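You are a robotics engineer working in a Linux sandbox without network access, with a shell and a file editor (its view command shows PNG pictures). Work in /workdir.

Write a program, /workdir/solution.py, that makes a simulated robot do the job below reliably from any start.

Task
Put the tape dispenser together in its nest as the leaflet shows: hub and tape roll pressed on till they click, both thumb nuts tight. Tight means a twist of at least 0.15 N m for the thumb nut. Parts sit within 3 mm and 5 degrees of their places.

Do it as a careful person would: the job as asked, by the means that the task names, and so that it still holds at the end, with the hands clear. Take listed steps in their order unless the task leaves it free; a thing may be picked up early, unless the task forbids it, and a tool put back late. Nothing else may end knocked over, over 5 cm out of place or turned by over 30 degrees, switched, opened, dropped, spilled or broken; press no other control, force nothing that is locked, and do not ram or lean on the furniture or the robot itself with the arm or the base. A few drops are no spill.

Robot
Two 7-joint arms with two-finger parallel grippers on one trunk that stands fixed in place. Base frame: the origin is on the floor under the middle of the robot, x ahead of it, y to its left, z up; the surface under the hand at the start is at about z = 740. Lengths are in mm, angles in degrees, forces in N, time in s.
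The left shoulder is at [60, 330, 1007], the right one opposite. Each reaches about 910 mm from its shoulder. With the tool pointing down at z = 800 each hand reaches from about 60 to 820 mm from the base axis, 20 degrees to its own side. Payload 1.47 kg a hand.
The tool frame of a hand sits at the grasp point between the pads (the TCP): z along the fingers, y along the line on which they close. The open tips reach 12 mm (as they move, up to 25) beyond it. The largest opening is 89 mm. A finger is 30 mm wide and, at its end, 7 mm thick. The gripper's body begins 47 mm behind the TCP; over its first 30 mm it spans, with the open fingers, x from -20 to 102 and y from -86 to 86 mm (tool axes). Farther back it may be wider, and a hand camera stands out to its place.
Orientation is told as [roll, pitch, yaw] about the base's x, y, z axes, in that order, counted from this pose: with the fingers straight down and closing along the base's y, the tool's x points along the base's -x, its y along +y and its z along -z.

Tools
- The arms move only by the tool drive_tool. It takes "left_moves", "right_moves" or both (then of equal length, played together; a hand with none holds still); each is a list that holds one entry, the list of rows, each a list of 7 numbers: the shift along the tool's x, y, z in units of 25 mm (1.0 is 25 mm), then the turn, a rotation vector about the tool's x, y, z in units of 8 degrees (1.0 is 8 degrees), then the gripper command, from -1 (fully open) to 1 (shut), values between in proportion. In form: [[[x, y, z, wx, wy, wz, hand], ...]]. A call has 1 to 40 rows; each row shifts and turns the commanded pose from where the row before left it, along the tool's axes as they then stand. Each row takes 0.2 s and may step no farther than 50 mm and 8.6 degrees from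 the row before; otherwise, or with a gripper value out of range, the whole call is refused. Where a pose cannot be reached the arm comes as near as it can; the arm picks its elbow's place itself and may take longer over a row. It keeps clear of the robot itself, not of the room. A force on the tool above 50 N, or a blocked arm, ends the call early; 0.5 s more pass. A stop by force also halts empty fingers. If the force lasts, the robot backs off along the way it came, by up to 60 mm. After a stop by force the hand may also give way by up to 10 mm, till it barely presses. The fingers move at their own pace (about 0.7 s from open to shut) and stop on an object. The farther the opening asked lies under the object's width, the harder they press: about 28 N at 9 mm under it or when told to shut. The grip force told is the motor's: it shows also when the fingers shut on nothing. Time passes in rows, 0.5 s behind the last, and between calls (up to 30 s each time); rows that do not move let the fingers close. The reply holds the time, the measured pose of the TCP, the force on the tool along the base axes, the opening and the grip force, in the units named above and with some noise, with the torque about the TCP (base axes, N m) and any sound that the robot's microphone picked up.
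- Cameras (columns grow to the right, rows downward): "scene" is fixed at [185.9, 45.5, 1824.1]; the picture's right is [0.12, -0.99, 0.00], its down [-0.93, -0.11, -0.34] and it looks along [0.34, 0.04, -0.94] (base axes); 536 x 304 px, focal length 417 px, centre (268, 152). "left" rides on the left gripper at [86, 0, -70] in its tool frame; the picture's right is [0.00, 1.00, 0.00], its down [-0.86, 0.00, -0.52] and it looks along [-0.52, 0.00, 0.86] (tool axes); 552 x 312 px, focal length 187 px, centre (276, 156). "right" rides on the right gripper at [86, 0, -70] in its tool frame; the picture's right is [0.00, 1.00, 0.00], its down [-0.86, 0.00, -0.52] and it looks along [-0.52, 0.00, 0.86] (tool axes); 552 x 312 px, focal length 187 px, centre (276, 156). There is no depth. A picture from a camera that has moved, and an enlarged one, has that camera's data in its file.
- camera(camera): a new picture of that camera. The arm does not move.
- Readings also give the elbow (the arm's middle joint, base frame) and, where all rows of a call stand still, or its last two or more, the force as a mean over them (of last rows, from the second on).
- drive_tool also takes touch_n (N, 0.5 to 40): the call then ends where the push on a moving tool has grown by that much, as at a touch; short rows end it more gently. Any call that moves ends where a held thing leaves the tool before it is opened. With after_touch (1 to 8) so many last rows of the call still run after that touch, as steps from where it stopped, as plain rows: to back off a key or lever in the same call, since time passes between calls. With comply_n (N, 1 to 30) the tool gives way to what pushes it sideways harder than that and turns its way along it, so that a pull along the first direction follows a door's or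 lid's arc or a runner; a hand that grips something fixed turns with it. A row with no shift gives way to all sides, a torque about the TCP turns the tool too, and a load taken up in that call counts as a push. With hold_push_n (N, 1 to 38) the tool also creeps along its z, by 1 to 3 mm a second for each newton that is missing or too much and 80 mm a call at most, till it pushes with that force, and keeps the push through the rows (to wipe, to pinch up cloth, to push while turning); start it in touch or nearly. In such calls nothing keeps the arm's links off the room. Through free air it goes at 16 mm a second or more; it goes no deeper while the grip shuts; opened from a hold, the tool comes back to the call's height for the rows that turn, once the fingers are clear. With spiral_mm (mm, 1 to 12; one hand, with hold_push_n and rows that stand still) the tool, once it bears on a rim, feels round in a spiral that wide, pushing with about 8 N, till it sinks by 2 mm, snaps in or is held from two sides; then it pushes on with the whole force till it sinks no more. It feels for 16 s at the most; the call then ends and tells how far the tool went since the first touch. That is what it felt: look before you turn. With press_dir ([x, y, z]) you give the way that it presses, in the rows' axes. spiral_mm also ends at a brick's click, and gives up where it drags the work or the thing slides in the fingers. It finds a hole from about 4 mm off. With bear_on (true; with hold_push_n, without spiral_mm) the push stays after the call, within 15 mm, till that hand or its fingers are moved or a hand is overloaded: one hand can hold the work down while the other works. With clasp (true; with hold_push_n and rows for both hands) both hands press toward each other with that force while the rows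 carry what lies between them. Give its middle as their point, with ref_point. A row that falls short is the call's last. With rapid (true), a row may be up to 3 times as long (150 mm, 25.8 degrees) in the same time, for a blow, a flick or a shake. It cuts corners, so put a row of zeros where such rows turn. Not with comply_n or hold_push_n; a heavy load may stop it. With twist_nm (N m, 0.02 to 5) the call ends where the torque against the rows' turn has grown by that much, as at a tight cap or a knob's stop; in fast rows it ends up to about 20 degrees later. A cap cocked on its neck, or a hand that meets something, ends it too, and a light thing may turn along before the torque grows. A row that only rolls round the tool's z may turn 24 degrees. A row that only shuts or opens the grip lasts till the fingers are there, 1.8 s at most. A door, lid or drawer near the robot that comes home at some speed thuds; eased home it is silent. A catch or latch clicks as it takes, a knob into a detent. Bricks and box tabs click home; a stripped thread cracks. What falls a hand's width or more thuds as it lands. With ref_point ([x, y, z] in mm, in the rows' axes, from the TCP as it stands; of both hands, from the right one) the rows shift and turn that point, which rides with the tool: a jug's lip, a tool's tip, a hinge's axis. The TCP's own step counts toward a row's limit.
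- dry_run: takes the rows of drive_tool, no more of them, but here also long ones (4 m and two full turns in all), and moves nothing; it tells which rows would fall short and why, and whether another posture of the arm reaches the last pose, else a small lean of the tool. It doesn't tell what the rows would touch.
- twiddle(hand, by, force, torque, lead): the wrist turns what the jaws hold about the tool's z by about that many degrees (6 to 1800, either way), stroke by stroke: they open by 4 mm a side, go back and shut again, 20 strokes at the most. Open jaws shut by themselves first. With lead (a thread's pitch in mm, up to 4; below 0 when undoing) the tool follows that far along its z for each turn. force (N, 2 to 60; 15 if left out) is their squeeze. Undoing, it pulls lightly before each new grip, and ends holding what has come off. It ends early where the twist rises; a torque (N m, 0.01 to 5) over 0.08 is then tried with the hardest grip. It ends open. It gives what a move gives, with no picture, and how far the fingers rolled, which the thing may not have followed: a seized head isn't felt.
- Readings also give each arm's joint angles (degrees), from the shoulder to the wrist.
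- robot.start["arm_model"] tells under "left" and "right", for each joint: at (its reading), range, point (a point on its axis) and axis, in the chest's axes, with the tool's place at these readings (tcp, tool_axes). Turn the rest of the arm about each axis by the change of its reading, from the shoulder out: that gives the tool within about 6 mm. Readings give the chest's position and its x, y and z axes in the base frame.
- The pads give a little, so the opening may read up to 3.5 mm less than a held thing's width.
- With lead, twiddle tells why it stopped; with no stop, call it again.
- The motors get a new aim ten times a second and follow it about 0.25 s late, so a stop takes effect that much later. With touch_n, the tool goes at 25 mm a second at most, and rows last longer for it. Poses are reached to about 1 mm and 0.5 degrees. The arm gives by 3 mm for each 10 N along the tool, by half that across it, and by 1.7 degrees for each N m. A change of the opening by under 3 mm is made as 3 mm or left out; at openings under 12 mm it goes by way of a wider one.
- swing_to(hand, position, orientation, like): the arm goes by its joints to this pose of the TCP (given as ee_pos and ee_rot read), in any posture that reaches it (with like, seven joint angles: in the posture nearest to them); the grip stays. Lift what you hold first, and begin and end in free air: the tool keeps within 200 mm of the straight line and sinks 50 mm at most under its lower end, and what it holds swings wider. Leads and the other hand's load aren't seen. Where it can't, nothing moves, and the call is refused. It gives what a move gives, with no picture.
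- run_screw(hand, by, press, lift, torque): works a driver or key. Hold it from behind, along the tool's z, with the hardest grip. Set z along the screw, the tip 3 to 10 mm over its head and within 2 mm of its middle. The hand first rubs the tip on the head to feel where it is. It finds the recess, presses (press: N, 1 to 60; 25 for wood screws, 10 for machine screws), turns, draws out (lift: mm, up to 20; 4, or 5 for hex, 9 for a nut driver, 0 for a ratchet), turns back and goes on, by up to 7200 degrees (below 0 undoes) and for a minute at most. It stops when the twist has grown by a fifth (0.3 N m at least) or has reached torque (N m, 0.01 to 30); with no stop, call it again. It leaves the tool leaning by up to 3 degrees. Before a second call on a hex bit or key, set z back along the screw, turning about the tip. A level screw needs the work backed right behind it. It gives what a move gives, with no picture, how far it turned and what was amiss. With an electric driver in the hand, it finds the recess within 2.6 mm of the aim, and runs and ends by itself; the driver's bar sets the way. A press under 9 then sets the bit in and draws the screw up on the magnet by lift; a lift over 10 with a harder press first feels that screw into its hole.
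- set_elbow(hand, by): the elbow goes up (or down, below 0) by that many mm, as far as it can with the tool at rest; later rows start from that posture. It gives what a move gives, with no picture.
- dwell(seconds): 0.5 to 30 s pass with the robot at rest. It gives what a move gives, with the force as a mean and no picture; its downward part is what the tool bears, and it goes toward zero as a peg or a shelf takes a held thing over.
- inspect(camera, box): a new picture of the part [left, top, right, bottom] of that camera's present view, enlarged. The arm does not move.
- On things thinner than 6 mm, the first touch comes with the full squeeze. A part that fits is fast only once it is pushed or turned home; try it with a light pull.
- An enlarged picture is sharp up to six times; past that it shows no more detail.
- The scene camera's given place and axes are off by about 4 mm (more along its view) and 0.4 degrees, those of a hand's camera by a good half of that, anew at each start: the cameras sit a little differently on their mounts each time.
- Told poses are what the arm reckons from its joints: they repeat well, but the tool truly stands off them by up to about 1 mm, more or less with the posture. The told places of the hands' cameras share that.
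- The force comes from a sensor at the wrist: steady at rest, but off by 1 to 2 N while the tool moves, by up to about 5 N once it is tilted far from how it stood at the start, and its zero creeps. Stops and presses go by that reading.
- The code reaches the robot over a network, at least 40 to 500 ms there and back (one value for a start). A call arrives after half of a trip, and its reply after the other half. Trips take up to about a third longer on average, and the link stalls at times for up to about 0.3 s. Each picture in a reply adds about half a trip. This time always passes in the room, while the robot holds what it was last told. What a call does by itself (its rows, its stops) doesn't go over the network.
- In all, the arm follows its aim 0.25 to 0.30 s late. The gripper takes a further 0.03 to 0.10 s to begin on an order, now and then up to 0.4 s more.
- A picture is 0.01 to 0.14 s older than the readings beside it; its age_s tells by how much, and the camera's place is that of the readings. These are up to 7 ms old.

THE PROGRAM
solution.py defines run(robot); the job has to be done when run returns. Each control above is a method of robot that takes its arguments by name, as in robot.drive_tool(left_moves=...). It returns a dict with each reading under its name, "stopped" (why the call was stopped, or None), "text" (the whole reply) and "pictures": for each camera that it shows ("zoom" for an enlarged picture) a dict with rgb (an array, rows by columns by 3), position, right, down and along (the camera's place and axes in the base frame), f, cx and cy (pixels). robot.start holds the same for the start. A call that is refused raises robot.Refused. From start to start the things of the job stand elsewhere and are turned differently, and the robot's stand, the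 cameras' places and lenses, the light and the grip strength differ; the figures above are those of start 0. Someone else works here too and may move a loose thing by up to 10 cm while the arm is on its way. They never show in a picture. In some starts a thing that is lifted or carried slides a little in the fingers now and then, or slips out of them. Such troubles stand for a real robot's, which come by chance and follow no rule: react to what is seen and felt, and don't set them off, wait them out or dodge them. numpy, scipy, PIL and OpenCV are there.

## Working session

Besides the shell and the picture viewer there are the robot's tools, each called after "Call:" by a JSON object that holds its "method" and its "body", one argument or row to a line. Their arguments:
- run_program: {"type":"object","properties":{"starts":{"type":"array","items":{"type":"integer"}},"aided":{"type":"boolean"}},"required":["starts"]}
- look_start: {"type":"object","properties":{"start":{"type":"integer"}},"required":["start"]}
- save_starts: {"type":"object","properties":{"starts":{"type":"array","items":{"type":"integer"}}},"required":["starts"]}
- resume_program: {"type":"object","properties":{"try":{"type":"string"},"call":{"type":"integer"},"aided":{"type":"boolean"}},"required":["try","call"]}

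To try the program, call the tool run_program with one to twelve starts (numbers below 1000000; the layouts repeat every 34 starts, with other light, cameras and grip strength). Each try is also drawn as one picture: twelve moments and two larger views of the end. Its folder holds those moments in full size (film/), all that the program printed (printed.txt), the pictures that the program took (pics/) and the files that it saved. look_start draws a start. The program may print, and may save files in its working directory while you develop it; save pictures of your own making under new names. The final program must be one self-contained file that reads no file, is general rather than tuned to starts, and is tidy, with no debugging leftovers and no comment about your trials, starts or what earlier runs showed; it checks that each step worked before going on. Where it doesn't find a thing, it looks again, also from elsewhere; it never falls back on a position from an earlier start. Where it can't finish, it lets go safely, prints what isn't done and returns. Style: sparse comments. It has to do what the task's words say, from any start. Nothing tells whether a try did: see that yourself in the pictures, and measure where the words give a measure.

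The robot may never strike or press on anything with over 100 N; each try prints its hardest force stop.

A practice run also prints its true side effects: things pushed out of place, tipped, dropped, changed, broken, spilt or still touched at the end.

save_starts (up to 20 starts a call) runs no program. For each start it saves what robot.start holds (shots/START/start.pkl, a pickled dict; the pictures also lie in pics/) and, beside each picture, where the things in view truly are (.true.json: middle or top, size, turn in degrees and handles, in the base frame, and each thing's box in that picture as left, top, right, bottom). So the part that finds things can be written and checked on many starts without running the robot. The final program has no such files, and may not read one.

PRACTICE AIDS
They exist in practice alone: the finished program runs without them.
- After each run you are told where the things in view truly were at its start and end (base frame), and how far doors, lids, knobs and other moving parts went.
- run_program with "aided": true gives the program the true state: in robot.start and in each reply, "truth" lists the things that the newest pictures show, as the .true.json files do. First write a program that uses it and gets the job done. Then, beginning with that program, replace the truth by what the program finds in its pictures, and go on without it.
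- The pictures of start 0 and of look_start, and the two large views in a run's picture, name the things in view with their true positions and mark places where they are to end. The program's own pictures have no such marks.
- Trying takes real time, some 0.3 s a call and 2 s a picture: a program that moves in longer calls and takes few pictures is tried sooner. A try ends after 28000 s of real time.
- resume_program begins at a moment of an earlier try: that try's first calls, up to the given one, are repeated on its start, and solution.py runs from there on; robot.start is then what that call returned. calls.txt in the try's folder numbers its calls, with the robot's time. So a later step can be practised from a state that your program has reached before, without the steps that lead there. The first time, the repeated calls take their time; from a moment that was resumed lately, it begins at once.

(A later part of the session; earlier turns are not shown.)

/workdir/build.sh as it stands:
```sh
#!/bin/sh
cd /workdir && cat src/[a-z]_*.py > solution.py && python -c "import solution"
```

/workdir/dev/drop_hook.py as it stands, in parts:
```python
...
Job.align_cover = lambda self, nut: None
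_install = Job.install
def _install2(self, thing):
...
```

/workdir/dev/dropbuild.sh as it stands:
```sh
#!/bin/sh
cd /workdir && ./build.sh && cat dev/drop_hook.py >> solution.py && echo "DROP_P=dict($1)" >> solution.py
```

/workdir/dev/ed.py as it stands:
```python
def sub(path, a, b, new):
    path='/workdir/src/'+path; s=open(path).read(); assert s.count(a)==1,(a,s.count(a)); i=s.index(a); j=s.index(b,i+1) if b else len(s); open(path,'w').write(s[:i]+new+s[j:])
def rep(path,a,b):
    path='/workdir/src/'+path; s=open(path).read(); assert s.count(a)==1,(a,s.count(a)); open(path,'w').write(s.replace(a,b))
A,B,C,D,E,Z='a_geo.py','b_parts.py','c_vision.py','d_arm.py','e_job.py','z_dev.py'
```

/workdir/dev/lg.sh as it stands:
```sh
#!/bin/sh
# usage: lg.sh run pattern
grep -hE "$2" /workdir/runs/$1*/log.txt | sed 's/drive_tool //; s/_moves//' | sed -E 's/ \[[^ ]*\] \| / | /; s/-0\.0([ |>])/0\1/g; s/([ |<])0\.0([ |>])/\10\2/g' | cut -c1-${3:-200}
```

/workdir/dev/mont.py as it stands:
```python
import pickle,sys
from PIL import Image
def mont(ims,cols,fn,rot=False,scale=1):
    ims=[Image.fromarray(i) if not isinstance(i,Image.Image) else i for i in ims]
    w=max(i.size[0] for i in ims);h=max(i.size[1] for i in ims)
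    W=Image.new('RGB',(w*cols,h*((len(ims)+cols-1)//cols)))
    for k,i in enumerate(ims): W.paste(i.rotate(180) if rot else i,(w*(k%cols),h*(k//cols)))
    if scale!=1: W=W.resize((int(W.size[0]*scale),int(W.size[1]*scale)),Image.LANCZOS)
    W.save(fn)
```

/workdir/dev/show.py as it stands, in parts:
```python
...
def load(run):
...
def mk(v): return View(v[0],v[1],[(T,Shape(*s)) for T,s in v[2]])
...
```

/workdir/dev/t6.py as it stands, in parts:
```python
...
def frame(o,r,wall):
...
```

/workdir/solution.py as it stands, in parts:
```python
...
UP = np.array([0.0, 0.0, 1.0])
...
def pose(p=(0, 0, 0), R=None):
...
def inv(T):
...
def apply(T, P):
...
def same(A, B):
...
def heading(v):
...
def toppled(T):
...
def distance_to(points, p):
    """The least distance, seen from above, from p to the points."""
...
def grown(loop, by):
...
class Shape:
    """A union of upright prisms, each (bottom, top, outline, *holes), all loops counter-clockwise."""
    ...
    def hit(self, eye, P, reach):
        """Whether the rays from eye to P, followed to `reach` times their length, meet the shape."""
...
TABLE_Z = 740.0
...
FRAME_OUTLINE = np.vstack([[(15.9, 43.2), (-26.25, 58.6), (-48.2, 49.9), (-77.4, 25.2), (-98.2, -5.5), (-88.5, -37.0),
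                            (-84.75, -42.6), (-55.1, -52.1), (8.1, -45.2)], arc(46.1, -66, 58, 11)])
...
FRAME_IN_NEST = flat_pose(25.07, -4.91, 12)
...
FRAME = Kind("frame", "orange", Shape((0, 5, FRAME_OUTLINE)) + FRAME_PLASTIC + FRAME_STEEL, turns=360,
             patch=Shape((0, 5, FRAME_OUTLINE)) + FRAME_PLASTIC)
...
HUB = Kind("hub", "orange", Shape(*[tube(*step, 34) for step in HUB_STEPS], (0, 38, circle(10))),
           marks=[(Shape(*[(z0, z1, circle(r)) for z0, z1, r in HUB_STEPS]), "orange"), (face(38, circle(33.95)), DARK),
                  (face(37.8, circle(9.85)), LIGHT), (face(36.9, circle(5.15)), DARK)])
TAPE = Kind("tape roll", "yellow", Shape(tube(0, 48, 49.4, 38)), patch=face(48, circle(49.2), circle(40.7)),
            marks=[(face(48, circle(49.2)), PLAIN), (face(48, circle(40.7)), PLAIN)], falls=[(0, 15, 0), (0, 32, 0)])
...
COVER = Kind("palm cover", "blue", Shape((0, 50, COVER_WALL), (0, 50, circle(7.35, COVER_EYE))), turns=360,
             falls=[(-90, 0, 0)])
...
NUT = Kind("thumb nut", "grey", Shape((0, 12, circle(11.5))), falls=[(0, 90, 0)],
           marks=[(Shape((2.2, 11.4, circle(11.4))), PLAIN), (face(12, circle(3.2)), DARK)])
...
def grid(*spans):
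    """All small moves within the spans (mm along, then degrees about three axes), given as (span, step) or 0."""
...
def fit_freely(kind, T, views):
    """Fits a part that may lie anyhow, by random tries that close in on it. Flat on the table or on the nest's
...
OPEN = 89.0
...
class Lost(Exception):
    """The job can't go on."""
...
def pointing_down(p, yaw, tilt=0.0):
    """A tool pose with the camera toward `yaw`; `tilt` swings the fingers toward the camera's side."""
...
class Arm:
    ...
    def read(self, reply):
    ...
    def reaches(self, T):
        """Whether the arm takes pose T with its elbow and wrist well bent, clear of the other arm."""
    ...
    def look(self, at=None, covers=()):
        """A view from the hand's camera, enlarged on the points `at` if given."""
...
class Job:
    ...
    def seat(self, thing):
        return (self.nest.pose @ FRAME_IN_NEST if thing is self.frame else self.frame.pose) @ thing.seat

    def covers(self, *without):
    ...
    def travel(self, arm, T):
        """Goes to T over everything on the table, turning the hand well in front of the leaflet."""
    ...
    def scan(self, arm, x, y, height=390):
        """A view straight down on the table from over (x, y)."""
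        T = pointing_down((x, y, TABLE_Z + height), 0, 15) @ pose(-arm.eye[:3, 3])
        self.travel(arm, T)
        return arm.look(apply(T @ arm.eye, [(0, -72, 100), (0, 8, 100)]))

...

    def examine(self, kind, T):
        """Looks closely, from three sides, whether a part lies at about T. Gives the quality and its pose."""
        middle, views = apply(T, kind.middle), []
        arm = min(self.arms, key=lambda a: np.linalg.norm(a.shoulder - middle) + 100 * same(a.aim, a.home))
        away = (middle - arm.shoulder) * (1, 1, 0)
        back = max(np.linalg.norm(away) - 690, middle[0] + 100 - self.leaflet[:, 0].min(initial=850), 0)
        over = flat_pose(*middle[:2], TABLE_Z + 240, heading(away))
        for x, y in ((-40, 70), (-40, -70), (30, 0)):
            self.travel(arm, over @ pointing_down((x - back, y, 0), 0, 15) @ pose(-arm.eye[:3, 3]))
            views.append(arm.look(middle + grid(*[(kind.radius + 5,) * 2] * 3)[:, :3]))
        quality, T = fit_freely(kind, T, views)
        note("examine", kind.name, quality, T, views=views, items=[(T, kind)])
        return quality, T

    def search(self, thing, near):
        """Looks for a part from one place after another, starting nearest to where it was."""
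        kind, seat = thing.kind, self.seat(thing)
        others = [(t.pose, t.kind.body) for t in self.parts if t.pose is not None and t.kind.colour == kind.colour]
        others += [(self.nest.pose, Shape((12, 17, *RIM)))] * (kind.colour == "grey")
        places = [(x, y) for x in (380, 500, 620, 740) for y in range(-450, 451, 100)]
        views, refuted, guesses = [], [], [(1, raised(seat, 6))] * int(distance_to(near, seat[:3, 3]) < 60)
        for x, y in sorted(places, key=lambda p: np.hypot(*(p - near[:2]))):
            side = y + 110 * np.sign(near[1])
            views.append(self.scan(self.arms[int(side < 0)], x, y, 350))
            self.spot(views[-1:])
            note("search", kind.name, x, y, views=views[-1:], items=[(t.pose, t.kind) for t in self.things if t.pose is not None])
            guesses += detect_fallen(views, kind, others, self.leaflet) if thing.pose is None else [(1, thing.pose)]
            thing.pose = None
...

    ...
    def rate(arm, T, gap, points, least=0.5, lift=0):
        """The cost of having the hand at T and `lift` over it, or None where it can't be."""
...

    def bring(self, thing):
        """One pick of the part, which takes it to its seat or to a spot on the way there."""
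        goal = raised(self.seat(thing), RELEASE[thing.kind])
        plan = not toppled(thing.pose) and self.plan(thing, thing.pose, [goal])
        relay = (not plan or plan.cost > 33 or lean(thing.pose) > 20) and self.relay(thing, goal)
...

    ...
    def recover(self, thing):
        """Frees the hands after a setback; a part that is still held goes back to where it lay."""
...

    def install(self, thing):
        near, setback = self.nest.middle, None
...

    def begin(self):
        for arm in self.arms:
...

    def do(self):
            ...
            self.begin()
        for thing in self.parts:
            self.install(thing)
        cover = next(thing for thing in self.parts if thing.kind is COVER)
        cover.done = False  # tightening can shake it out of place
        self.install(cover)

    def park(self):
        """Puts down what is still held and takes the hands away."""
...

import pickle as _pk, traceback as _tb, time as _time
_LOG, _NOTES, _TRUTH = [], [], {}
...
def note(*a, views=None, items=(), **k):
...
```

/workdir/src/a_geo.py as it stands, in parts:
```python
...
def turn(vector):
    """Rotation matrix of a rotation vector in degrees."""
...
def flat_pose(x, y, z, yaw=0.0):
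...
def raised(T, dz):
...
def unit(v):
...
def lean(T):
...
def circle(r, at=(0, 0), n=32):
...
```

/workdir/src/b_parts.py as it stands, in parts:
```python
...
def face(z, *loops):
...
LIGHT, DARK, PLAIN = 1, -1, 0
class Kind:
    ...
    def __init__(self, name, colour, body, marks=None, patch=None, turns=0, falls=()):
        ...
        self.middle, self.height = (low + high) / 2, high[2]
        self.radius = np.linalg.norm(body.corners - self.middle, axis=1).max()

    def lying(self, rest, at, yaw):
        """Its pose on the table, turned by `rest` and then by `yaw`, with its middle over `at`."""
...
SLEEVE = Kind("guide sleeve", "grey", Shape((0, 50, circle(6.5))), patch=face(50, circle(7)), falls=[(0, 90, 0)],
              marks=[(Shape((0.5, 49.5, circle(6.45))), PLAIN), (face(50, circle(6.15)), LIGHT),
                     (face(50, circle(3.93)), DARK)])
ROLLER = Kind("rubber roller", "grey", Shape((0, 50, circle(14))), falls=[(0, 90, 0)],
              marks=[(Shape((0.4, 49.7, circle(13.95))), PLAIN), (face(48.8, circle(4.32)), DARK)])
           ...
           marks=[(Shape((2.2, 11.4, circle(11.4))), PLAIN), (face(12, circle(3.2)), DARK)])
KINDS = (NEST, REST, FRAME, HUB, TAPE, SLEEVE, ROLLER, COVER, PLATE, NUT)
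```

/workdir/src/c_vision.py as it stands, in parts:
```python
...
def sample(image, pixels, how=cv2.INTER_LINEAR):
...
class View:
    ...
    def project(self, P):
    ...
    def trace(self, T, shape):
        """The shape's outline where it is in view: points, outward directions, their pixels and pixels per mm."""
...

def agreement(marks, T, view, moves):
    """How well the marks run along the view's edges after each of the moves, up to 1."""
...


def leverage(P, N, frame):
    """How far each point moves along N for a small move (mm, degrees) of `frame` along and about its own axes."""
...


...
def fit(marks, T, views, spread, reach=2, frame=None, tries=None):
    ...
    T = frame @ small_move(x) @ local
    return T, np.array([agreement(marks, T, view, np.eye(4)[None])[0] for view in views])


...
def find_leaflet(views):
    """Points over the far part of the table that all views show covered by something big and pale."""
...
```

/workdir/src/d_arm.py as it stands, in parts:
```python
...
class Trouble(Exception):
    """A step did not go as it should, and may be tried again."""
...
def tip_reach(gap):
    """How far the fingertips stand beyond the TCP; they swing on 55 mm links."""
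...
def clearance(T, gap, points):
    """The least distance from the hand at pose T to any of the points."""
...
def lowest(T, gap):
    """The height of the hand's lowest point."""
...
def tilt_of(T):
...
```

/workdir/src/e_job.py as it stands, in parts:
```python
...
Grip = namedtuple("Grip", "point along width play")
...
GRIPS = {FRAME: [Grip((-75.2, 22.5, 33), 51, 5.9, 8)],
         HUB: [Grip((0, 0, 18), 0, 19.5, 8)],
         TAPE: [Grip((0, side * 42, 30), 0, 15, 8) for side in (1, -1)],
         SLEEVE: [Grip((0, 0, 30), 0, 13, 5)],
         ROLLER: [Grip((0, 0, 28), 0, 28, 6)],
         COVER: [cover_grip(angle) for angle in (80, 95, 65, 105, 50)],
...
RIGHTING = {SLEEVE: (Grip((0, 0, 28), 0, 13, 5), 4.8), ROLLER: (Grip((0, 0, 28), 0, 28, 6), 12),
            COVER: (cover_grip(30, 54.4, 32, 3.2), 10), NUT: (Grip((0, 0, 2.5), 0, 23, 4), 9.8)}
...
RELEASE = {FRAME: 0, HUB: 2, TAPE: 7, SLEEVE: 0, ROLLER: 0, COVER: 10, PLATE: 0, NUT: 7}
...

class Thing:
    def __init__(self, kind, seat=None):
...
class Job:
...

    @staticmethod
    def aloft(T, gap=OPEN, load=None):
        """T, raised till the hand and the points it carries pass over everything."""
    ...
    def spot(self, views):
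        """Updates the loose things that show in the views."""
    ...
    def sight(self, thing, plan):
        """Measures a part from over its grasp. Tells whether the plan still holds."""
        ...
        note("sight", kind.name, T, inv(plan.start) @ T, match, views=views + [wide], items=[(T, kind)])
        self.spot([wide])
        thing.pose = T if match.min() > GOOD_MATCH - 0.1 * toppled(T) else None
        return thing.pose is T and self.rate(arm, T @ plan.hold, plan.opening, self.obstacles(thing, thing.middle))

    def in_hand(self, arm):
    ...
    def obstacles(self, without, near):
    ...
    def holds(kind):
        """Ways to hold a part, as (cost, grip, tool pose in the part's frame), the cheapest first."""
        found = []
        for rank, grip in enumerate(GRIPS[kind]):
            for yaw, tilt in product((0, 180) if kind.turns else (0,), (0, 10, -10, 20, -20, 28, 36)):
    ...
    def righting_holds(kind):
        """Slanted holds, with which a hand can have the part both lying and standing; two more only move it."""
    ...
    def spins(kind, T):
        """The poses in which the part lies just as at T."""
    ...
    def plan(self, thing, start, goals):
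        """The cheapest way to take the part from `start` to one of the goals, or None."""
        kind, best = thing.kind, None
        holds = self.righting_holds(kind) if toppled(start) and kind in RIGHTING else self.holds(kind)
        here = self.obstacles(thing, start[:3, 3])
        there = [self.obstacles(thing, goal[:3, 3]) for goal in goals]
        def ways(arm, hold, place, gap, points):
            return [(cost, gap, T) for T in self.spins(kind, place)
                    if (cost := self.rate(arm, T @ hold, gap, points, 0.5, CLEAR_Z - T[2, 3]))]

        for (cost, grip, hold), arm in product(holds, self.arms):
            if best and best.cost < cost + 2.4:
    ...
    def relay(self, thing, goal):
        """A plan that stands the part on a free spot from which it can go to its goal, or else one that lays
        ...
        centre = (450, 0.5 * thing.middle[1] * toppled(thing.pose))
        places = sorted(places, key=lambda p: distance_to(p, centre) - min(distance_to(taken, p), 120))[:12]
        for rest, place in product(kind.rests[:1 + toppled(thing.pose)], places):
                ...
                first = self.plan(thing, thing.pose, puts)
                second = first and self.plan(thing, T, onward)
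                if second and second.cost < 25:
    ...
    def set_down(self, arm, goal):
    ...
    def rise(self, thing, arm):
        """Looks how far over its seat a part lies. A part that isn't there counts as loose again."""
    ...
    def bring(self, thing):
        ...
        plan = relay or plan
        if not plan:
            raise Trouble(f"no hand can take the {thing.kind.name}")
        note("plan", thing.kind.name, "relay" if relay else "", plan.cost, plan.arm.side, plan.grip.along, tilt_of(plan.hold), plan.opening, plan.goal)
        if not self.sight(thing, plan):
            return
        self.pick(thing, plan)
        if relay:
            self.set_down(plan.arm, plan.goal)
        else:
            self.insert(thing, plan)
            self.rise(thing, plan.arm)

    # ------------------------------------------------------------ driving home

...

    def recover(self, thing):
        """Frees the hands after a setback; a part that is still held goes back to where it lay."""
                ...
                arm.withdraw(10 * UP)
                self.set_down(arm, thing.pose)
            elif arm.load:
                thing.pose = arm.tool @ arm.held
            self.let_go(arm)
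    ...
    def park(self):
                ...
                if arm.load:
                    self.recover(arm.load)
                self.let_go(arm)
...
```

View /workdir/dev/a.png

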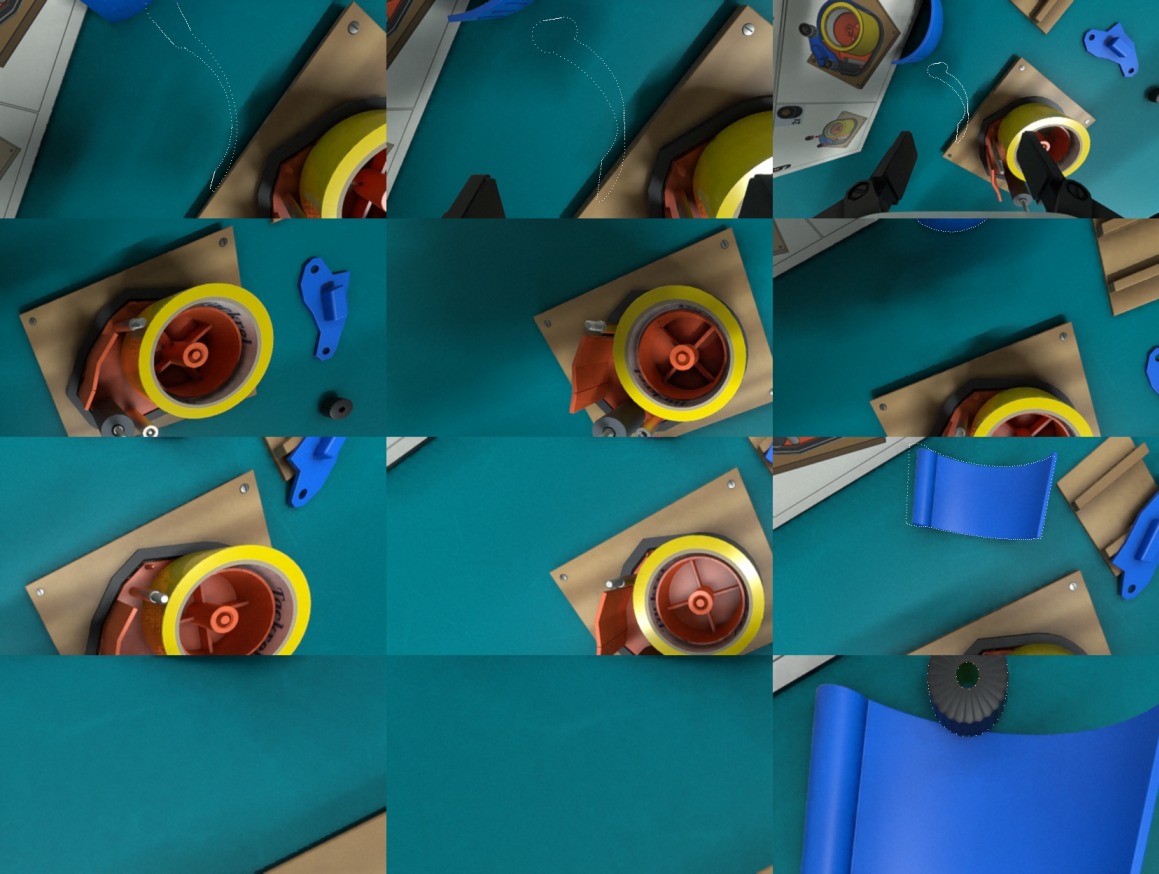

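```bash
cd /workdir/dev && python - <<'EOF'
from show import *
N=load('021_start57'); v=[mk(x) for x in N[0]['views']]
mont([np.clip(v[i].rgb,0,255).astype(np.uint8) for i in (3,8)],2,'a.png')
L=pickle.load(open('layouts.pkl','rb')); print(type(L), len(L)); k=list(L)[0] if isinstance(L,dict) else 0; print(str(L[k])[:600])
EOF
ls ../shots | tr '\n' ' '
```

```text
<class 'dict'> 34
[{'name': 'dispenser frame', 'centre': [442.0, 372.0, 776.0], 'size': [144.0, 110.0, 73.0], 'yaw': 23.0, 'tilt': 0, 'foot_top_z': [740.0, 813.0], 'box': [466, 92, 552, 150]}, {'name': 'guide sleeve', 'centre': [660.0, 329.0, 765.0], 'size': [13.0, 13.0, 50.0], 'yaw': 39.0, 'tilt': 0, 'foot_top_z': [740.0, 790.0], 'box': [428, 193, 447, 210]}, {'name': 'rubber roller', 'centre': [737.0, 173.0, 765.0], 'size': [28.0, 28.0, 50.0], 'yaw': -19.0, 'tilt': 0, 'foot_top_z': [740.0, 790.0]}, {'name': 'palm cover', 'centre': [714.0, -111.0, 765.0], 'size': [102.0, 35.0, 50.0], 'yaw': -177.0, 'tilt': 0, 
0 1 10 11 12 13 14 15 16 17 18 19 2 20 21 22 23 24 25 26 27 28 29 3 30 31 32 33 4 5 6 7 8 9 
```

View /workdir/dev/a.png

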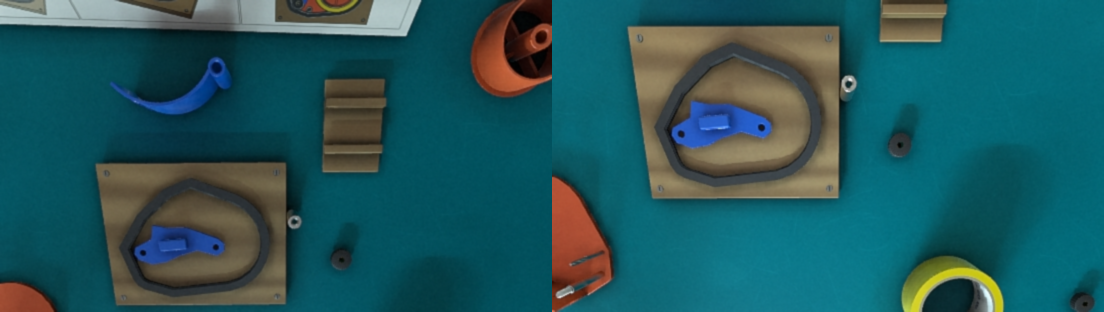

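```bash
cd /workdir/dev && python - <<'EOF'
import pickle
L=pickle.load(open('layouts.pkl','rb'))
for k in sorted(L):
    rest=[t['centre'][:2] for t in L[k] if t['name']=='plate rest']
    odd=[(t['name'].split()[-1],[int(x) for x in t['centre']],t['tilt']) for t in L[k] if t['foot_top_z'][0]>741 or t['tilt']>1]
    if odd or len(L[k])<10: print(k,len(L[k]),rest,odd, {'dispenser frame','guide sleeve','rubber roller','palm cover','side plate','roll hub','spare tape roll'}-{t['name'] for t in L[k]} or '')
EOF
```

```text
0 9 [] [] 
3 10 [[616.0, -230.0]] [('plate', [579, -212, 758], 13)] 
4 9 [] [] 
5 12 [[665.0, -190.0]] [('plate', [719, -212, 757], 13)] 
6 10 [[710.0, -130.0]] [('plate', [776, -253, 752], 20)] 
7 10 [[760.0, -180.0]] [('plate', [749, 11, 754], 10)] 
8 10 [[710.0, -230.0]] [('plate', [497, -67, 753], 18)] 
9 9 [] [] 
10 9 [] [] 
11 9 [] [] 
12 10 [[710.0, -230.0]] [('plate', [711, -286, 754], 17)] 
15 9 [] [] 
16 10 [[760.0, -80.0]] [('plate', [623, -241, 758], 0)] 
17 10 [[710.0, -130.0]] [('plate', [714, -104, 760], 0)] 
18 10 [[710.0, -80.0]] [('plate', [513, -22, 753], 26)] 
20 9 [] [] 
21 9 [] [] 
22 9 [] [] 
23 9 [] [('plate', [637, 112, 758], 0)] 
25 9 [] [('plate', [671, -116, 758], 19)] 
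27 9 [] [('plate', [589, -27, 755], 10)] 
28 10 [[620.0, -232.0]] [('plate', [648, -185, 756], 11)] 
29 10 [[710.0, -130.0]] [('plate', [586, 63, 758], 0)] 
30 9 [] [] 
31 10 [[721.0, -26.0]] [('plate', [729, -40, 759], 19)] 
32 9 [] [('plate', [698, -167, 756], 12)] 
```

```bash
cd /workdir/dev && cat > /tmp/e5.py <<'EOF'
from ed import *
sub(E,'    def examine(self','        quality, T = fit_freely(kind, T, views)','''    def viewpoints(self, arm, p):
        """Up to three tool poses, well apart, from which the camera looks down on the point p."""
        options, eyes, poses = [], [], []
        for x, y, roll, tilt in product(range(-200, 121, 40), range(-120, 121, 40), (0, 60, -60), (15, 30, 45)):
            eye = np.array([p[0] + x, p[1] + y, TABLE_Z + 250])
            T = pointing_down(eye, heading(eye - arm.shoulder) + roll, tilt) @ pose(-arm.eye[:3, 3])
            u, v, w = apply(inv(T @ arm.eye), p)
            if abs(u) < w and -0.55 * w < v < 0.1 * w:
                options.append((np.hypot(x, y) + abs(roll) + 2 * tilt, eye, T))
        for _, eye, T in sorted(options, key=lambda option: option[0]):
            if len(eyes) < 3 and distance_to(eyes, eye) > 75 and self.rate(arm, T, OPEN, self.leaflet, 10):
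                eyes.append(eye)
                poses.append(T)
        return poses

    def examine(self, kind, T):
        """Looks closely whether a part lies at about T. Gives the quality and its pose."""
        middle, views = apply(T, kind.middle), []
        arm = min(self.arms, key=lambda a: np.linalg.norm(a.shoulder - middle) + 40 * same(a.aim, a.home))
        for viewpoint in self.viewpoints(arm, middle):
            self.travel(arm, viewpoint)
            views.append(arm.look(middle + grid(*[(kind.radius + 5,) * 2] * 2)[:, :3]))
        if len(views) < 2:
            return 0, T
''')
rep(E,'for x in (380, 500, 620, 740)','for x in (380, 510, 640, 770)')
rep(E,'''        self.travel(arm, T)
        return arm.look(apply(T @ arm.eye''','''        while T[0, 3] > 600 and not arm.reaches(T):
            T = pose((-10, 0, 0)) @ T
        self.travel(arm, T)
        return arm.look(apply(T @ arm.eye''')
rep(E,'''        return (self.nest.pose @ FRAME_IN_NEST if thing is self.frame else self.frame.pose) @ thing.seat
''','''        in_frame = self.frame.fitted and thing is not self.frame
        return (self.frame.pose if in_frame else self.nest.pose @ FRAME_IN_NEST) @ thing.seat
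''')
rep(E,'''    def bring(self, thing):
        """One pick of the part, which takes it to its seat or to a spot on the way there."""
''','''    def bring(self, thing, aside=False):
        """One pick of the part, which takes it to its seat or to a free spot on the way there."""
''')
rep(E,'plan = not toppled(thing.pose) and self.plan','plan = not (aside or toppled(thing.pose)) and self.plan')
sub(E,'    def install(self','    def begin','''    def persist(self, step, thing):
        """Repeats a step on a part till it is through, finding the part anew after each setback."""
        near, setback = self.nest.middle, None
        for _ in range(10):
            try:
                if setback:
                    self.recover(thing)
                if thing.pose is not None:
                    near = thing.middle
                if not thing.fitted and (setback or thing.pose is None):
                    thing.pose = setback = None
                    self.search(thing, near)
                    near = thing.middle
                if step(thing):
                    return
            except self.setbacks as trouble:
                note("TROUBLE", trouble, "" if isinstance(trouble, Trouble) else _tb.format_exc())
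                setback = trouble
        raise Lost(setback or f"the {thing.kind.name} could not be taken")

    def clear_away(self, thing):
        """Takes a part out of the room that the dispenser needs."""
        room = Shape((0, 90, grown(FRAME_OUTLINE, 16)))
        points = apply(inv(self.seat(self.frame)) @ thing.pose, thing.kind.body.points)
        thing.fitted = False
        if not room.hit(1e4 * UP, points, 1).any():
            return True
        self.bring(thing, aside=True)
        return False

    def install(self, thing):
        if not thing.fitted:
            self.bring(thing)
        if thing.fitted:
            finish = {HUB: self.press_home, TAPE: self.press_home, COVER: self.align_cover, NUT: self.tighten}
            if thing.kind in finish:
                finish[thing.kind](thing)
            for arm in self.arms:
                arm.heard = ""
            thing.done = True
        return thing.done

''')
rep(E,'''        for thing in self.parts:
            self.install(thing)
''','''        for thing in self.parts[1:]:
            if thing.pose is not None or thing.kind is not NUT:  # a nut can lie hidden under the plate
                self.persist(self.clear_away, thing)
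        for thing in self.parts:
            self.persist(self.install, thing)
''')
rep(E,'        self.install(cover)','        self.persist(self.install, cover)')
rep(Z,'import pickle as _pk','import warnings; warnings.simplefilter("ignore")\nimport pickle as _pk')
s=open('drop_hook.py').read()
s=s[:s.index('_install = Job.install')]+'''_persist = Job.persist
def _persist2(self, step, thing):
    if getattr(thing, 'lost', 0): return
    try: _persist(self, step, thing)
    except Lost as e:
        _LOG.append('Lost: %s' % e); thing.lost = 1; self.park()
        if thing.kind in (FRAME, HUB): raise
Job.persist = _persist2
'''
open('drop_hook.py','w').write(s)
EOF
PYTHONPATH=. python /tmp/e5.py && cd .. && sed -i 's#echo "DROP_P#sed -i "s/key=lambda p: np.hypot(\\*(p - near\\[:2\\]))):/key=lambda p: np.hypot(*(p - near[:2])))[:14]:/" solution.py \&\& echo "DROP_P#' dev/dropbuild.sh && dev/dropbuild.sh "frame=.3,hub=.4,roll=.5,sleeve=1,roller=1,cover=1,plate=.5,nut=.7" && grep -c '\[:14\]' solution.py
```

```text
1
```

Call:
{"method": "run_program", "body": {
  "starts": [57,58,59],
  "aided": true
}}

```text
start 57: the program ran to its end; ended at 860 s after 580 calls; force stops 0; side effects: none; picture: runs/022_start57/film.png
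truly, at the start (base frame, mm): dispenser frame middle [520.0, 312.0, 776.0], turned 14.0 degrees; guide sleeve middle [668.0, -18.0, 765.0], turned 153.0 degrees; rubber roller middle [648.0, 351.0, 765.0], turned 93.0 degrees; palm cover middle [793.0, 94.0, 765.0], turned 109.0 degrees; side plate middle [637.0, 112.0, 758.0], turned -150.0 degrees; roll hub middle [831.0, -237.0, 759.0], turned -143.0 degrees; spare tape roll middle [448.0, -136.0, 764.0], turned -132.0 degrees; thumb nut middle [619.0, -73.0, 746.0], turned -31.0 degrees; thumb nut middle [441.0, -301.0, 746.0], turned 50.0 degrees; plate rest middle [760.0, -80.0, 747.0], turned -90.0 degrees
truly, at the end (base frame, mm): dispenser frame middle [643.0, 91.0, 788.0], turned -91.0 degrees; guide sleeve middle [595.0, 120.0, 783.0], turned -172.0 degrees; rubber roller middle [608.0, 143.0, 783.0], turned 71.0 degrees; palm cover middle [675.0, 64.0, 783.0], turned -94.0 degrees; side plate middle [644.0, 131.0, 816.0], turned -91.0 degrees; roll hub middle [640.0, 65.0, 777.0], turned -114.0 degrees; spare tape roll middle [640.0, 65.0, 784.0], turned -102.0 degrees; thumb nut middle [608.0, 144.0, 824.0], turned -1.0 degrees; thumb nut middle [681.0, 107.0, 825.0], turned 49.0 degrees
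The dispenser is assembled.

start 58: the program ran to its end; ended at 706 s after 525 calls; force stops 0; side effects: none; picture: runs/022_start58/film.png
truly, at the start (base frame, mm): dispenser frame middle [620.0, 277.0, 776.0], turned -95.0 degrees; guide sleeve middle [557.0, 83.0, 765.0], turned 2.0 degrees; rubber roller middle [519.0, 316.0, 765.0], turned 52.0 degrees; palm cover middle [768.0, 88.0, 765.0], turned 150.0 degrees; side plate middle [626.0, -90.0, 746.0], turned 120.0 degrees; roll hub middle [833.0, -240.0, 759.0], turned -111.0 degrees; spare tape roll middle [699.0, -345.0, 764.0], turned -180.0 degrees; thumb nut middle [517.0, -91.0, 746.0], turned -166.0 degrees; thumb nut middle [725.0, -211.0, 746.0], turned -83.0 degrees
truly, at the end (base frame, mm): dispenser frame middle [643.0, 91.0, 788.0], turned -90.0 degrees; guide sleeve middle [595.0, 119.0, 783.0], turned -14.0 degrees; rubber roller middle [607.0, 143.0, 783.0], turned -74.0 degrees; palm cover middle [768.0, 58.0, 757.0], turned 136.0 degrees; side plate middle [644.0, 131.0, 816.0], turned -90.0 degrees; roll hub middle [639.0, 65.0, 777.0], turned -66.0 degrees; spare tape roll middle [639.0, 65.0, 784.0], turned 171.0 degrees; thumb nut middle [681.0, 108.0, 825.0], turned -151.0 degrees; thumb nut middle [607.0, 143.0, 824.0], turned -134.0 degrees
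Not done: palm cover.

start 59: the program ran to its end; ended at 1476 s after 765 calls; force stops 0; side effects: none; picture: runs/022_start59/film.png
truly, at the start (base frame, mm): dispenser frame middle [393.0, 242.0, 776.0], turned 73.0 degrees; guide sleeve middle [789.0, -109.0, 765.0], turned 7.0 degrees; rubber roller middle [718.0, 351.0, 765.0], turned -10.0 degrees; palm cover middle [749.0, 41.0, 765.0], turned -135.0 degrees; side plate middle [671.0, -116.0, 758.0], turned -102.0 degrees; roll hub middle [487.0, -201.0, 759.0], turned -40.0 degrees; spare tape roll middle [678.0, -249.0, 764.0], turned 88.0 degrees; thumb nut middle [747.0, -359.0, 746.0], turned -147.0 degrees; thumb nut middle [692.0, -368.0, 746.0], turned 90.0 degrees
truly, at the end (base frame, mm): dispenser frame middle [593.0, 41.0, 788.0], turned -89.0 degrees; guide sleeve middle [717.0, 49.0, 747.0], turned 115.0 degrees; rubber roller middle [765.0, 113.0, 754.0], turned -171.0 degrees; palm cover middle [776.0, -35.0, 758.0], turned -102.0 degrees; side plate middle [593.0, 81.0, 816.0], turned -90.0 degrees; roll hub middle [590.0, 15.0, 777.0], turned -9.0 degrees; spare tape roll middle [590.0, 15.0, 784.0], turned 120.0 degrees; thumb nut middle [731.0, 26.0, 752.0], turned 58.0 degrees; thumb nut middle [556.0, 92.0, 824.0], turned -79.0 degrees
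Not done: guide sleeve, rubber roller, palm cover, thumb nut.
```

```bash
cd /workdir && python dev/sum.py 022 | sed 's/[a-z]* arm was stopped: DROPPED/DROP/g' | cut -c1-1200
```

```text
022:57  PLATE*l !DROP!?{0.87 z752} PLATE*r PLATE*l FRAMEl.. HUB*r28 HUBr. ROLLl. SLEEVEl !DROP!?{0.17 z765}?{0.79 z826} SLEEVE*r35 SLEEVEl. ROLLERl<thud> !DROP!????{0.91 z754} ROLLER*l35[z-2 p-2 m0.8] ROLLERl. COVER*l20<thud> !DROP!??{0.83 z759} COVER*l35 COVERl. PLATEl..@ NUTl. NUTr20.
022:58  FRAMEl !DROP!?{0.00 z752}?{0.79 z748} FRAMEl. HUBr20. ROLLr !DROP!?{0.98 z740} ROLLr. SLEEVEl.. ROLLERl<thud> !DROP!?{0.95 z740} ROLLERl. COVERl10<thud> !DROP!??{0.91 z758} !no hand can take palm cover!??{0.91 z758} !no hand can take palm cover!??{0.90 z758} !no hand can take palm cover!??{0.91 z758} !no hand can take palm cover!??{0.91 z758} !no hand can take palm cover!??{0.90 z758} !no hand can take palm cover!??{0.91 z758} !no hand can take palm cover!??{0.91 z758} !no hand can take palm cover!??{0.90 z758} !no hand can take palm cover! ###Lost: no hand can take the palm cover PLATEl[z1 p-6 m0.8]. NUTr10<thud> !DROP!?{0.82 z740} NUTl10.. NUTl..
022:59  FRAMEl. HUBr. ROLLr. SLEEVEr20<thud> !DROP!??{0.74 z746} !no hand can take guide sleeve!???{0.73 z746} !no hand can take guide sleeve!???{0.71 z746} !no hand can take guide sleeve!????{0.73 z746} !no hand can take guide sleeve!???{0.73 z746} !no hand can take guide sleeve!???{0.75 z746} !no hand can take guide sleeve!???{0.66 z746} !no hand can take guide sleeve!???{0.75 z746} !no hand can take guide sleeve!???{0.75 z746} !no hand can take guide sleeve! ###Lost: no hand can take the guide sleeve ROLLERl<thud> !DROP!?{0.30 z740}???{0.85 z754} !no hand can take rubber roller!??{0.85 z754} !no hand can take rubber roller!??{0.85 z754} !no hand can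 take rubber roller!??{0.86 z754} !no hand can take rubber roller!??{0.86 z754} !no hand can take rubber roller!??{0.86 z754} !no hand can take rubber roller!??{0.86 z754} !no hand can take rubber roller!??{0.85 z754} !no hand can take rubber roller!??{0.86 z754} !no hand can take rubber roller! ###Lost: no hand can take the rubber roller COVERl10<thud> !DROP!????{0.81 z760} !no hand can take palm cover!??{0.81 z759} !no hand can take palm cover!??{0.81 z758} !no hand can take palm cover!??{0.81 z759} !no hand can take palm cover!??{0
```

```bash
cd /workdir/dev && cat > fake.py <<'EOF'
from show import *
import lib
lib.note=lambda *a,**k:None
class R:
    start=pickle.load(open('/workdir/shots/0/start.pkl','rb')); Refused=KeyError
def fake(run,idx):
    """job state at an examine/sight note"""
    N=load(run); job=Job(R); job.leaflet=find_leaflet([mk(v) for v in N[0]['views'][:8]])
    n=[n for n in N[:idx+1] if n['tag'] in('search','survey')][-1]
    T,k=N[idx]['items'][0]; thing=[t for t in job.things if t.kind.name==k][-1]
    for P,q in n['items']:
        next(t for t in job.things if t.kind.name==q and t.pose is None).pose=P
    if idx: thing.pose=T
    for t in job.parts: t.fitted=t.pose is not None and same(t.pose,job.seat(t))
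    return job,thing
EOF
./lg.sh 022_start58 '^# examine palm' | head -1;./lg.sh 022_start59 '^# examine' | awk '{k=$3; if ($5>0.5 && n[k]++<1) print}'
cat > t9.py <<'EOF'
from fake import *
import re
for run,name in (('022_start58','palm'),('022_start59','guide'),('022_start59','rubber'),('022_start59','palm'),('022_start59','thumb')):
    idx=[int(l.split('@')[1]) for l in open(f'/workdir/runs/{run}/log.txt') if l.startswith('# examine '+name) and float(l.split()[4])>.5][2]
    job,t=fake(run,idx); k=t.kind; pts=job.obstacles(t,t.middle); print(k.name,t.middle,lean(t.pose),heading(t.pose[:,2]),job.leaflet[:,0].min())
    for c,g,h in job.righting_holds(k):
        for arm in job.arms:
            for T in job.spins(k,t.pose):
                E=T@h
                if tilt_of(E)<72 and (k.turns or abs(E[2,1])<.13): print('  ',arm.side[0],'%.0f tilt %.0f roll %.0f'%(tilt_of(h),tilt_of(E),arm.roll(E)),int(arm.reaches(E)),int(arm.reaches(raised(E,90))),'low %.1f clear %.1f'%(lowest(E,g.width+7)-740,clearance(E,g.width+7,pts)),end=';') if arm.reaches(E) else 0
    print()
EOF
python t9.py
```

```text
# examine palm cover 0.91 <785.4 74.7 758.0|-90.0 0 136.0> @39
# examine guide sleeve 0.74 <718.8 -13.4 746.5|-24.9 90.0 0> @18
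# examine rubber roller 0.85 <769.1 87.0 754.0|-98.7 90.0 0> @58
# examine palm cover 0.81 <751.6 -29.9 759.8|-90.8 -10.8 -102.0> @88
# examine side plate 0.96 <628.2 -132.3 740.0|0 0 -149.1> @115
# examine thumb nut 0.76 <691.5 -405.8 740.0|0 0.0 2.7> @123
palm cover [767.64  57.08 757.39] 89.9999996012765 -133.96172255073174 852.0
   l 90 tilt 30 roll -123 1 1 low 13.5 clear 0.0;   l 90 tilt 30 roll 57 1 1 low 13.5 clear 0.0;
guide sleeve [741.49  -2.83 746.52] 90.00000031945706 25.10991385133822 820.0
   l 35 tilt 55 roll 84 1 1 low 1.7 clear 0.0;   l 55 tilt 35 roll -112 1 1 low 1.7 clear 0.0;   l 63 tilt 27 roll -117 1 1 low 1.7 clear 0.0;   l 70 tilt 20 roll -121 1 1 low 1.7 clear 0.0;
rubber roller [765.35 111.61 754.05] 90.00000181183714 98.68230886410763 820.0
   l 35 tilt 55 roll -92 1 1 low 2.3 clear 0.0;   l 27 tilt 63 roll -97 1 1 low 2.2 clear 0.0;   l 55 tilt 35 roll 100 1 1 low 2.4 clear 0.0;   l 63 tilt 27 roll 104 1 1 low 2.4 clear 0.0;   l 70 tilt 20 roll 108 1 1 low 2.5 clear 0.0;
palm cover [775.9  -34.98 757.86] 90.0979891915173 -12.05077366297165 820.0
   r 90 tilt 20 roll -24 1 0 low 23.2 clear 0.0;
thumb nut [728.93  26.64 751.54] 89.99999727019237 -32.00017686998681 820.0
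```

```bash
cd /workdir/dev && cat > /tmp/e6.py <<'EOF'
from ed import *
sub(E,'''    @staticmethod
    def holds(kind)''','''    @staticmethod
    def rate''','')
rep(E,'''class Thing:''','''def plain_holds(grips):
    """Ways to hold a part from above, as (cost, grip, tool pose in the grips' frame), the cheapest first."""
    found = []
    for (rank, grip), yaw, tilt in product(enumerate(grips), (0, 180), (0, 10, -10, 20, -20, 28, 36)):
        low = 15 * np.sin(np.radians(tilt))
        T = pointing_down(grip.point, grip.along + yaw, tilt) @ pose((low, 0, -tip_reach(grip.width)))
        found.append((abs(tilt) + 2 * rank, grip, raised(T, abs(low) - low ** 2 / 15)))
    return sorted(found, key=lambda hold: hold[0])


def shifting_holds(kind):
    """Holds that move a toppled part as it lies: by its two ends or, if it is round, by its sides."""
    grips = [Grip((0, 0, 1.7), 0, GRIPS[kind][0].width, 6), Grip((0, 0, 1.7), 90, kind.height, 6)]
    if kind is COVER:
        grips = [Grip((x, 0, z), 0, kind.height, 6) for x, z in ((22, 3), (-22, 3), (40, 14), (-40, 8))]
    to_part = inv(raised(kind.lying(kind.rests[-1], np.zeros(3), 0), -TABLE_Z))
    return [(cost, grip, to_part @ T) for cost, grip, T in plain_holds(grips)]


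def righting_holds(kind):
    """Slanted holds, with which a hand can have the part both lying and standing."""
    (grip, bite), found = RIGHTING[kind], []
    for yaw, tilt in product((0, 180) if kind.turns else (0,), (-35, -27, 55, 63, 70)):
        ahead = np.sign(tilt) * (bite - 15 * np.cos(np.radians(tilt)))
        tip = flat_pose(*grip.point, grip.along + yaw) @ pointing_down((ahead, 0, 0), 0, tilt)
        found.append((0, grip, tip @ pose((0, 0, -tip_reach(grip.width)))))
    return found


def holds(kind, start, goal):
    if toppled(start) and kind in RIGHTING:
        return shifting_holds(kind) if toppled(goal) else righting_holds(kind)
    return plain_holds(GRIPS[kind], kind.turns)


def spins(kind, T):
    """The poses in which the part lies just as at T."""
    ends = [T] + [T @ pose(kind.height * UP, turn((0, 180, 0)))] * int(toppled(T) and kind in (SLEEVE, ROLLER))
    return [E @ flat_pose(0, 0, 0, yaw) for E in ends for yaw in range(0, 1 if kind.turns else 360, 15)]


class Thing:''')
rep(E,'def plain_holds(grips):','def plain_holds(grips, both_ways=True):')
rep(E,'''    found = []
    for (rank, grip), yaw, tilt in product(enumerate(grips), (0, 180), (0, 10''','''    found, yaws = [], (0, 180) if both_ways else (0,)
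    for (rank, grip), yaw, tilt in product(enumerate(grips), yaws, (0, 10''')
rep(E,'abs(tilt) + 2 * rank, grip','abs(tilt) + 2 * rank * both_ways, grip')
rep(E,'plain_holds(GRIPS[kind], kind.turns)','plain_holds(GRIPS[kind], bool(kind.turns))')
rep(E,'''        holds = self.righting_holds(kind) if toppled(start) and kind in RIGHTING else self.holds(kind)
''','')
rep(E,'in product(holds, self.arms)','in product(holds(kind, start, goals[0]), self.arms)')
rep(E,'self.spins(kind, place)','spins(kind, place)')
rep(E,'''        if not plan:
            raise Trouble(f"no hand can take the {thing.kind.name}")
''','''        if not plan:
            near = [t for t in self.parts if t is not thing and not t.fitted and t.pose is not None
                    and distance_to(t.corners, thing.middle) < 80]
            if aside or not near:
                raise Trouble(f"no hand can take the {thing.kind.name}")
            self.persist(lambda t: self.bring(t, True), min(near, key=lambda t: distance_to(t.corners, thing.middle)))
            return False
''')
rep(E,'''        if not self.sight(thing, plan):
            return
''','''        if not self.sight(thing, plan):
            return False
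''')
rep(E,'''            self.rise(thing, plan.arm)
''','''            self.rise(thing, plan.arm)
        return True
''')
rep(E,'''takes it to its seat or to a free spot on the way there."""''','''takes it to its seat or to a free spot on the way there. Where no hand
        gets at it, a neighbour is moved instead. Tells whether the part was moved."""''')
rep(E,'''    def recover(self, thing):''','''    def recover(self):''')
rep(E,'''                self.set_down(arm, thing.pose)
            elif arm.load:
                thing.pose = arm.tool @ arm.held''','''                self.set_down(arm, arm.load.pose)
            elif arm.load:
                arm.load.pose = arm.tool @ arm.held''')
rep(E,'self.recover(thing)','self.recover()')
rep(E,'self.recover(arm.load)','self.recover()')
EOF
PYTHONPATH=. python /tmp/e6.py; cat > t9.py <<'EOF'
from fake import *
import re
for run,name in (('022_start58','palm'),('022_start59','guide'),('022_start59','rubber'),('022_start59','palm'),('022_start59','thumb')):
    idx=[int(l.split('@')[1]) for l in open(f'/workdir/runs/{run}/log.txt') if l.startswith('# examine '+name) and float(l.split()[4])>.5][2]
    job,t=fake(run,idx); k=t.kind; print(k.name,t.middle,end=' ')
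    for i in range(2):
        t0=time.time(); p=job.relay(t,raised(job.seat(t),RELEASE[k]))
        if not p: print('none %.0fs'%(time.time()-t0),end=''); break
        print('| %.0fs cost %.0f %s w%.0f tilts %.0f %.0f goal'%(time.time()-t0,p.cost,p.arm.side,p.grip.width,tilt_of(p.start@p.hold),tilt_of(p.goal@p.hold)),p.goal[:3,3],round(lean(p.goal)),end=' '); t.pose=p.goal
    print()
EOF
python t9.py
```

```text
palm cover [767.64  57.08 757.39] | 1s cost 25 left w50 tilts 20 20 goal [485.    39.51 757.99] 90 | 0s cost 7 right w3 tilts 60 35 goal [419.51 -80.6  740.  ] 0 
guide sleeve [741.49  -2.83 746.52] none 37s
rubber roller [765.35 111.61 754.05] | 2s cost 41 right w50 tilts 43 17 goal [445.    40.   754.05] 90 | 0s cost 11 right w28 tilts 20 70 goal [420. -40. 740.] 0 
palm cover [775.9  -34.98 757.86] none 2s
thumb nut [728.93  26.64 751.54] | 2s cost 29 right w12 tilts 20 10 goal [420.    -6.   751.54] 90 | 1s cost 9 right w23 tilts 63 27 goal [460. -40. 746.] 0 
```

```bash
cd /workdir/dev && cat > t10.py <<'EOF'
from show import *
res=[]
for f in sorted(glob.glob('/workdir/runs/0[12][0129]_*/notes.pkl')):
    run=f.split('/')[3]
    if run<'019': continue
    for i,n in enumerate(load(run)):
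        if n['tag'] in('sight','examine') and n['items'][0][1]=='thumb nut' and lean(n['items'][0][0])<50:
            T=n['items'][0][0]; vs=[mk(v) for v in n['views']][:2 if n['tag']=='sight' else 3]
            m=np.mean([agreement(NUT.marks,T,v,np.eye(4)[None])[0] for v in vs])
            if m>.5: res.append((np.mean([agreement([(face(12,circle(7.5)),0)],T,v,np.eye(4)[None])[0] for v in vs]),run,i,n['tag'],np.array([np.mean([agreement([(face(12,circle(r)),0)],T,v,np.eye(4)[None])[0] for v in vs]) for r in (6.5,7,7.5,8,8.5,9)])))
res.sort(key=lambda r:-r[0]); print(len(res))
for r in res[:9]+res[len(res)//2:][:1]+res[-1:]: print(*r[1:])
print([round(float(r[0]),2) for r in res if r[3]=='examine'])
EOF
python t10.py
```

```text
62
021_start58 90 examine [0.   0.12 0.54 0.68 0.45 0.18]
022_start59 123 examine [-0.    0.03  0.54  0.79  0.57  0.16]
021_start58 91 sight [0.04 0.17 0.39 0.7  0.59 0.26]
020_start53 52 sight [-0.    0.14  0.37  0.67  0.52  0.24]
020_start55 50 sight [0.01 0.15 0.34 0.69 0.54 0.11]
020_start50 55 sight [0.   0.01 0.32 0.72 0.45 0.04]
022_start59 124 sight [0.   0.14 0.31 0.57 0.44 0.21]
020_start52 53 sight [0.01 0.1  0.24 0.57 0.45 0.06]
020_start52 46 sight [0.   0.05 0.23 0.58 0.5  0.07]
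019_start41 40 sight [-0.34 -0.39 -0.41 -0.42 -0.43 -0.45]
022_start58 72 sight [-0.61 -0.63 -0.64 -0.64 -0.64 -0.63]
[0.54, 0.54, -0.61, -0.62]
```

```bash
cd /workdir/dev && cat > /tmp/e7.py <<'EOF'
from ed import *
rep(B,'''KINDS = (''','''NUT_COLLAR = [(face(12, circle(8)), PLAIN)]  # shows only on a nut that lies upside down
KINDS = (''')
rep(B,'''        self.radius = np.linalg.norm(body.corners - self.middle, axis=1).max()
''','''        self.radius = np.linalg.norm(body.corners - self.middle, axis=1).max()
        self.flip = pose(self.height * UP, turn((0, 180, 0)))
''')
rep(E,'[T @ pose(kind.height * UP, turn((0, 180, 0)))]','[T @ kind.flip]')
rep(E,'''def holds(kind, start, goal):
''','''def upending_holds():
    """Slanted holds that take an upside-down nut with one corner of the fingers, to stand it on its edge."""
    grip = GRIPS[NUT][0]
    return [(0, grip, NUT.flip @ pointing_down((-1, 0, 1.7), 0, tilt) @ pose((15, 0, -tip_reach(grip.width))))
            for tilt in (63, 55)]


def holds(kind, start, goal):
    if kind is NUT and lean(start) > 125:
        return upending_holds()
''')
rep(E,'''        self.spot([wide])
        thing.pose = T if''','''        self.spot([wide])
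        if kind is NUT and not toppled(T) and agreement(NUT_COLLAR, T, views[1]) > 0.2:
            T = T @ kind.flip
        thing.pose = T if''')
sub(C,'def agreement(','def leverage','''def agreement(marks, T, view, moves=np.eye(4)[None]):
    """How well the marks run along the view's edges after each of the moves, up to 1."""
    P, _, _, outward = (np.concatenate(x) for x in zip(*[view.trace(T, shape) for shape, _ in marks]))
    if len(P) < 10:
        return np.zeros(len(moves))
    u, v = unit(outward).T
    lines = sample(view.grain_lines, view.project(P @ moves[:, :3, :3].transpose(0, 2, 1) + moves[:, None, :3, 3]))
    return (lines[..., 0] @ (u * u - v * v) + lines[..., 1] @ (2 * u * v)) / len(P)


''')
rep(C,'np.array([agreement(marks, T, view, np.eye(4)[None])[0] for view in views])','np.concatenate([agreement(marks, T, view) for view in views])')
sub(E,'        places = sorted(places, key=lambda p: distance_to(p, centre)','                second = first and','''        places = sorted(places, key=lambda p: distance_to(p, centre) - min(distance_to(taken, p), 120))[:10]
        lifts = (0, 3, 6, 12) if kind is NUT and toppled(thing.pose) else (0,)
        for rest, place in product(kind.rests[:1 + toppled(thing.pose)], places):
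            puts, onward = [kind.lying(np.eye(3), place, yaw) for yaw in range(0, kind.turns or 1, 45)], [goal]
            if rest is not kind.rests[0]:
                onward = [raised(T, lifts[-1]) for T in puts]
                puts = [kind.lying(rest, place, yaw) for yaw in range(0, 360, 90)]
            for lift, T in product(lifts, puts):
                first = self.plan(thing, thing.pose, [raised(T, lift)])
''')
EOF
PYTHONPATH=. python /tmp/e7.py; cat > t9.py <<'EOF'
from fake import *
import re
for run,idx in (('021_start58',90),('022_start59',123)):
    job,t=fake(run,idx); k=t.kind; t.pose=t.pose@k.flip; print(k.name,t.middle,end=' ')
    for i in range(2):
        t0=time.time(); p=job.relay(t,raised(job.seat(t),RELEASE[k]))
        if not p: print('none %.0fs'%(time.time()-t0),end=''); break
        print('| %.0fs cost %.0f %s w%.0f tilts %.0f %.0f goal'%(time.time()-t0,p.cost,p.arm.side,p.grip.width,tilt_of(p.start@p.hold),tilt_of(p.goal@p.hold)),p.goal[:3,3],round(lean(p.goal)),end=' '); t.pose=raised(p.goal,740-apply(p.goal,k.body.corners)[:,2].min())
    print()
EOF
python t9.py
```

```text
thumb nut [ 393.53 -175.59  746.  ] | 2s cost 9 left w23 tilts 63 27 goal [454.   -80.   754.54] 90 | 1s cost 6 right w23 tilts 35 55 goal [420.  40. 752.] 0 
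thumb nut [ 691.46 -405.79  746.  ] | 2s cost 9 right w23 tilts 63 27 goal [ 460.   -206.    754.54] 90 | 0s cost 9 right w23 tilts 63 27 goal [420. -80. 746.] 0 
```

```bash
cd /workdir && dev/dropbuild.sh "frame=.4,hub=.5,roll=.5,sleeve=1,roller=.7,cover=1,plate=.7,nut=1"
```

```text
(no output)
```

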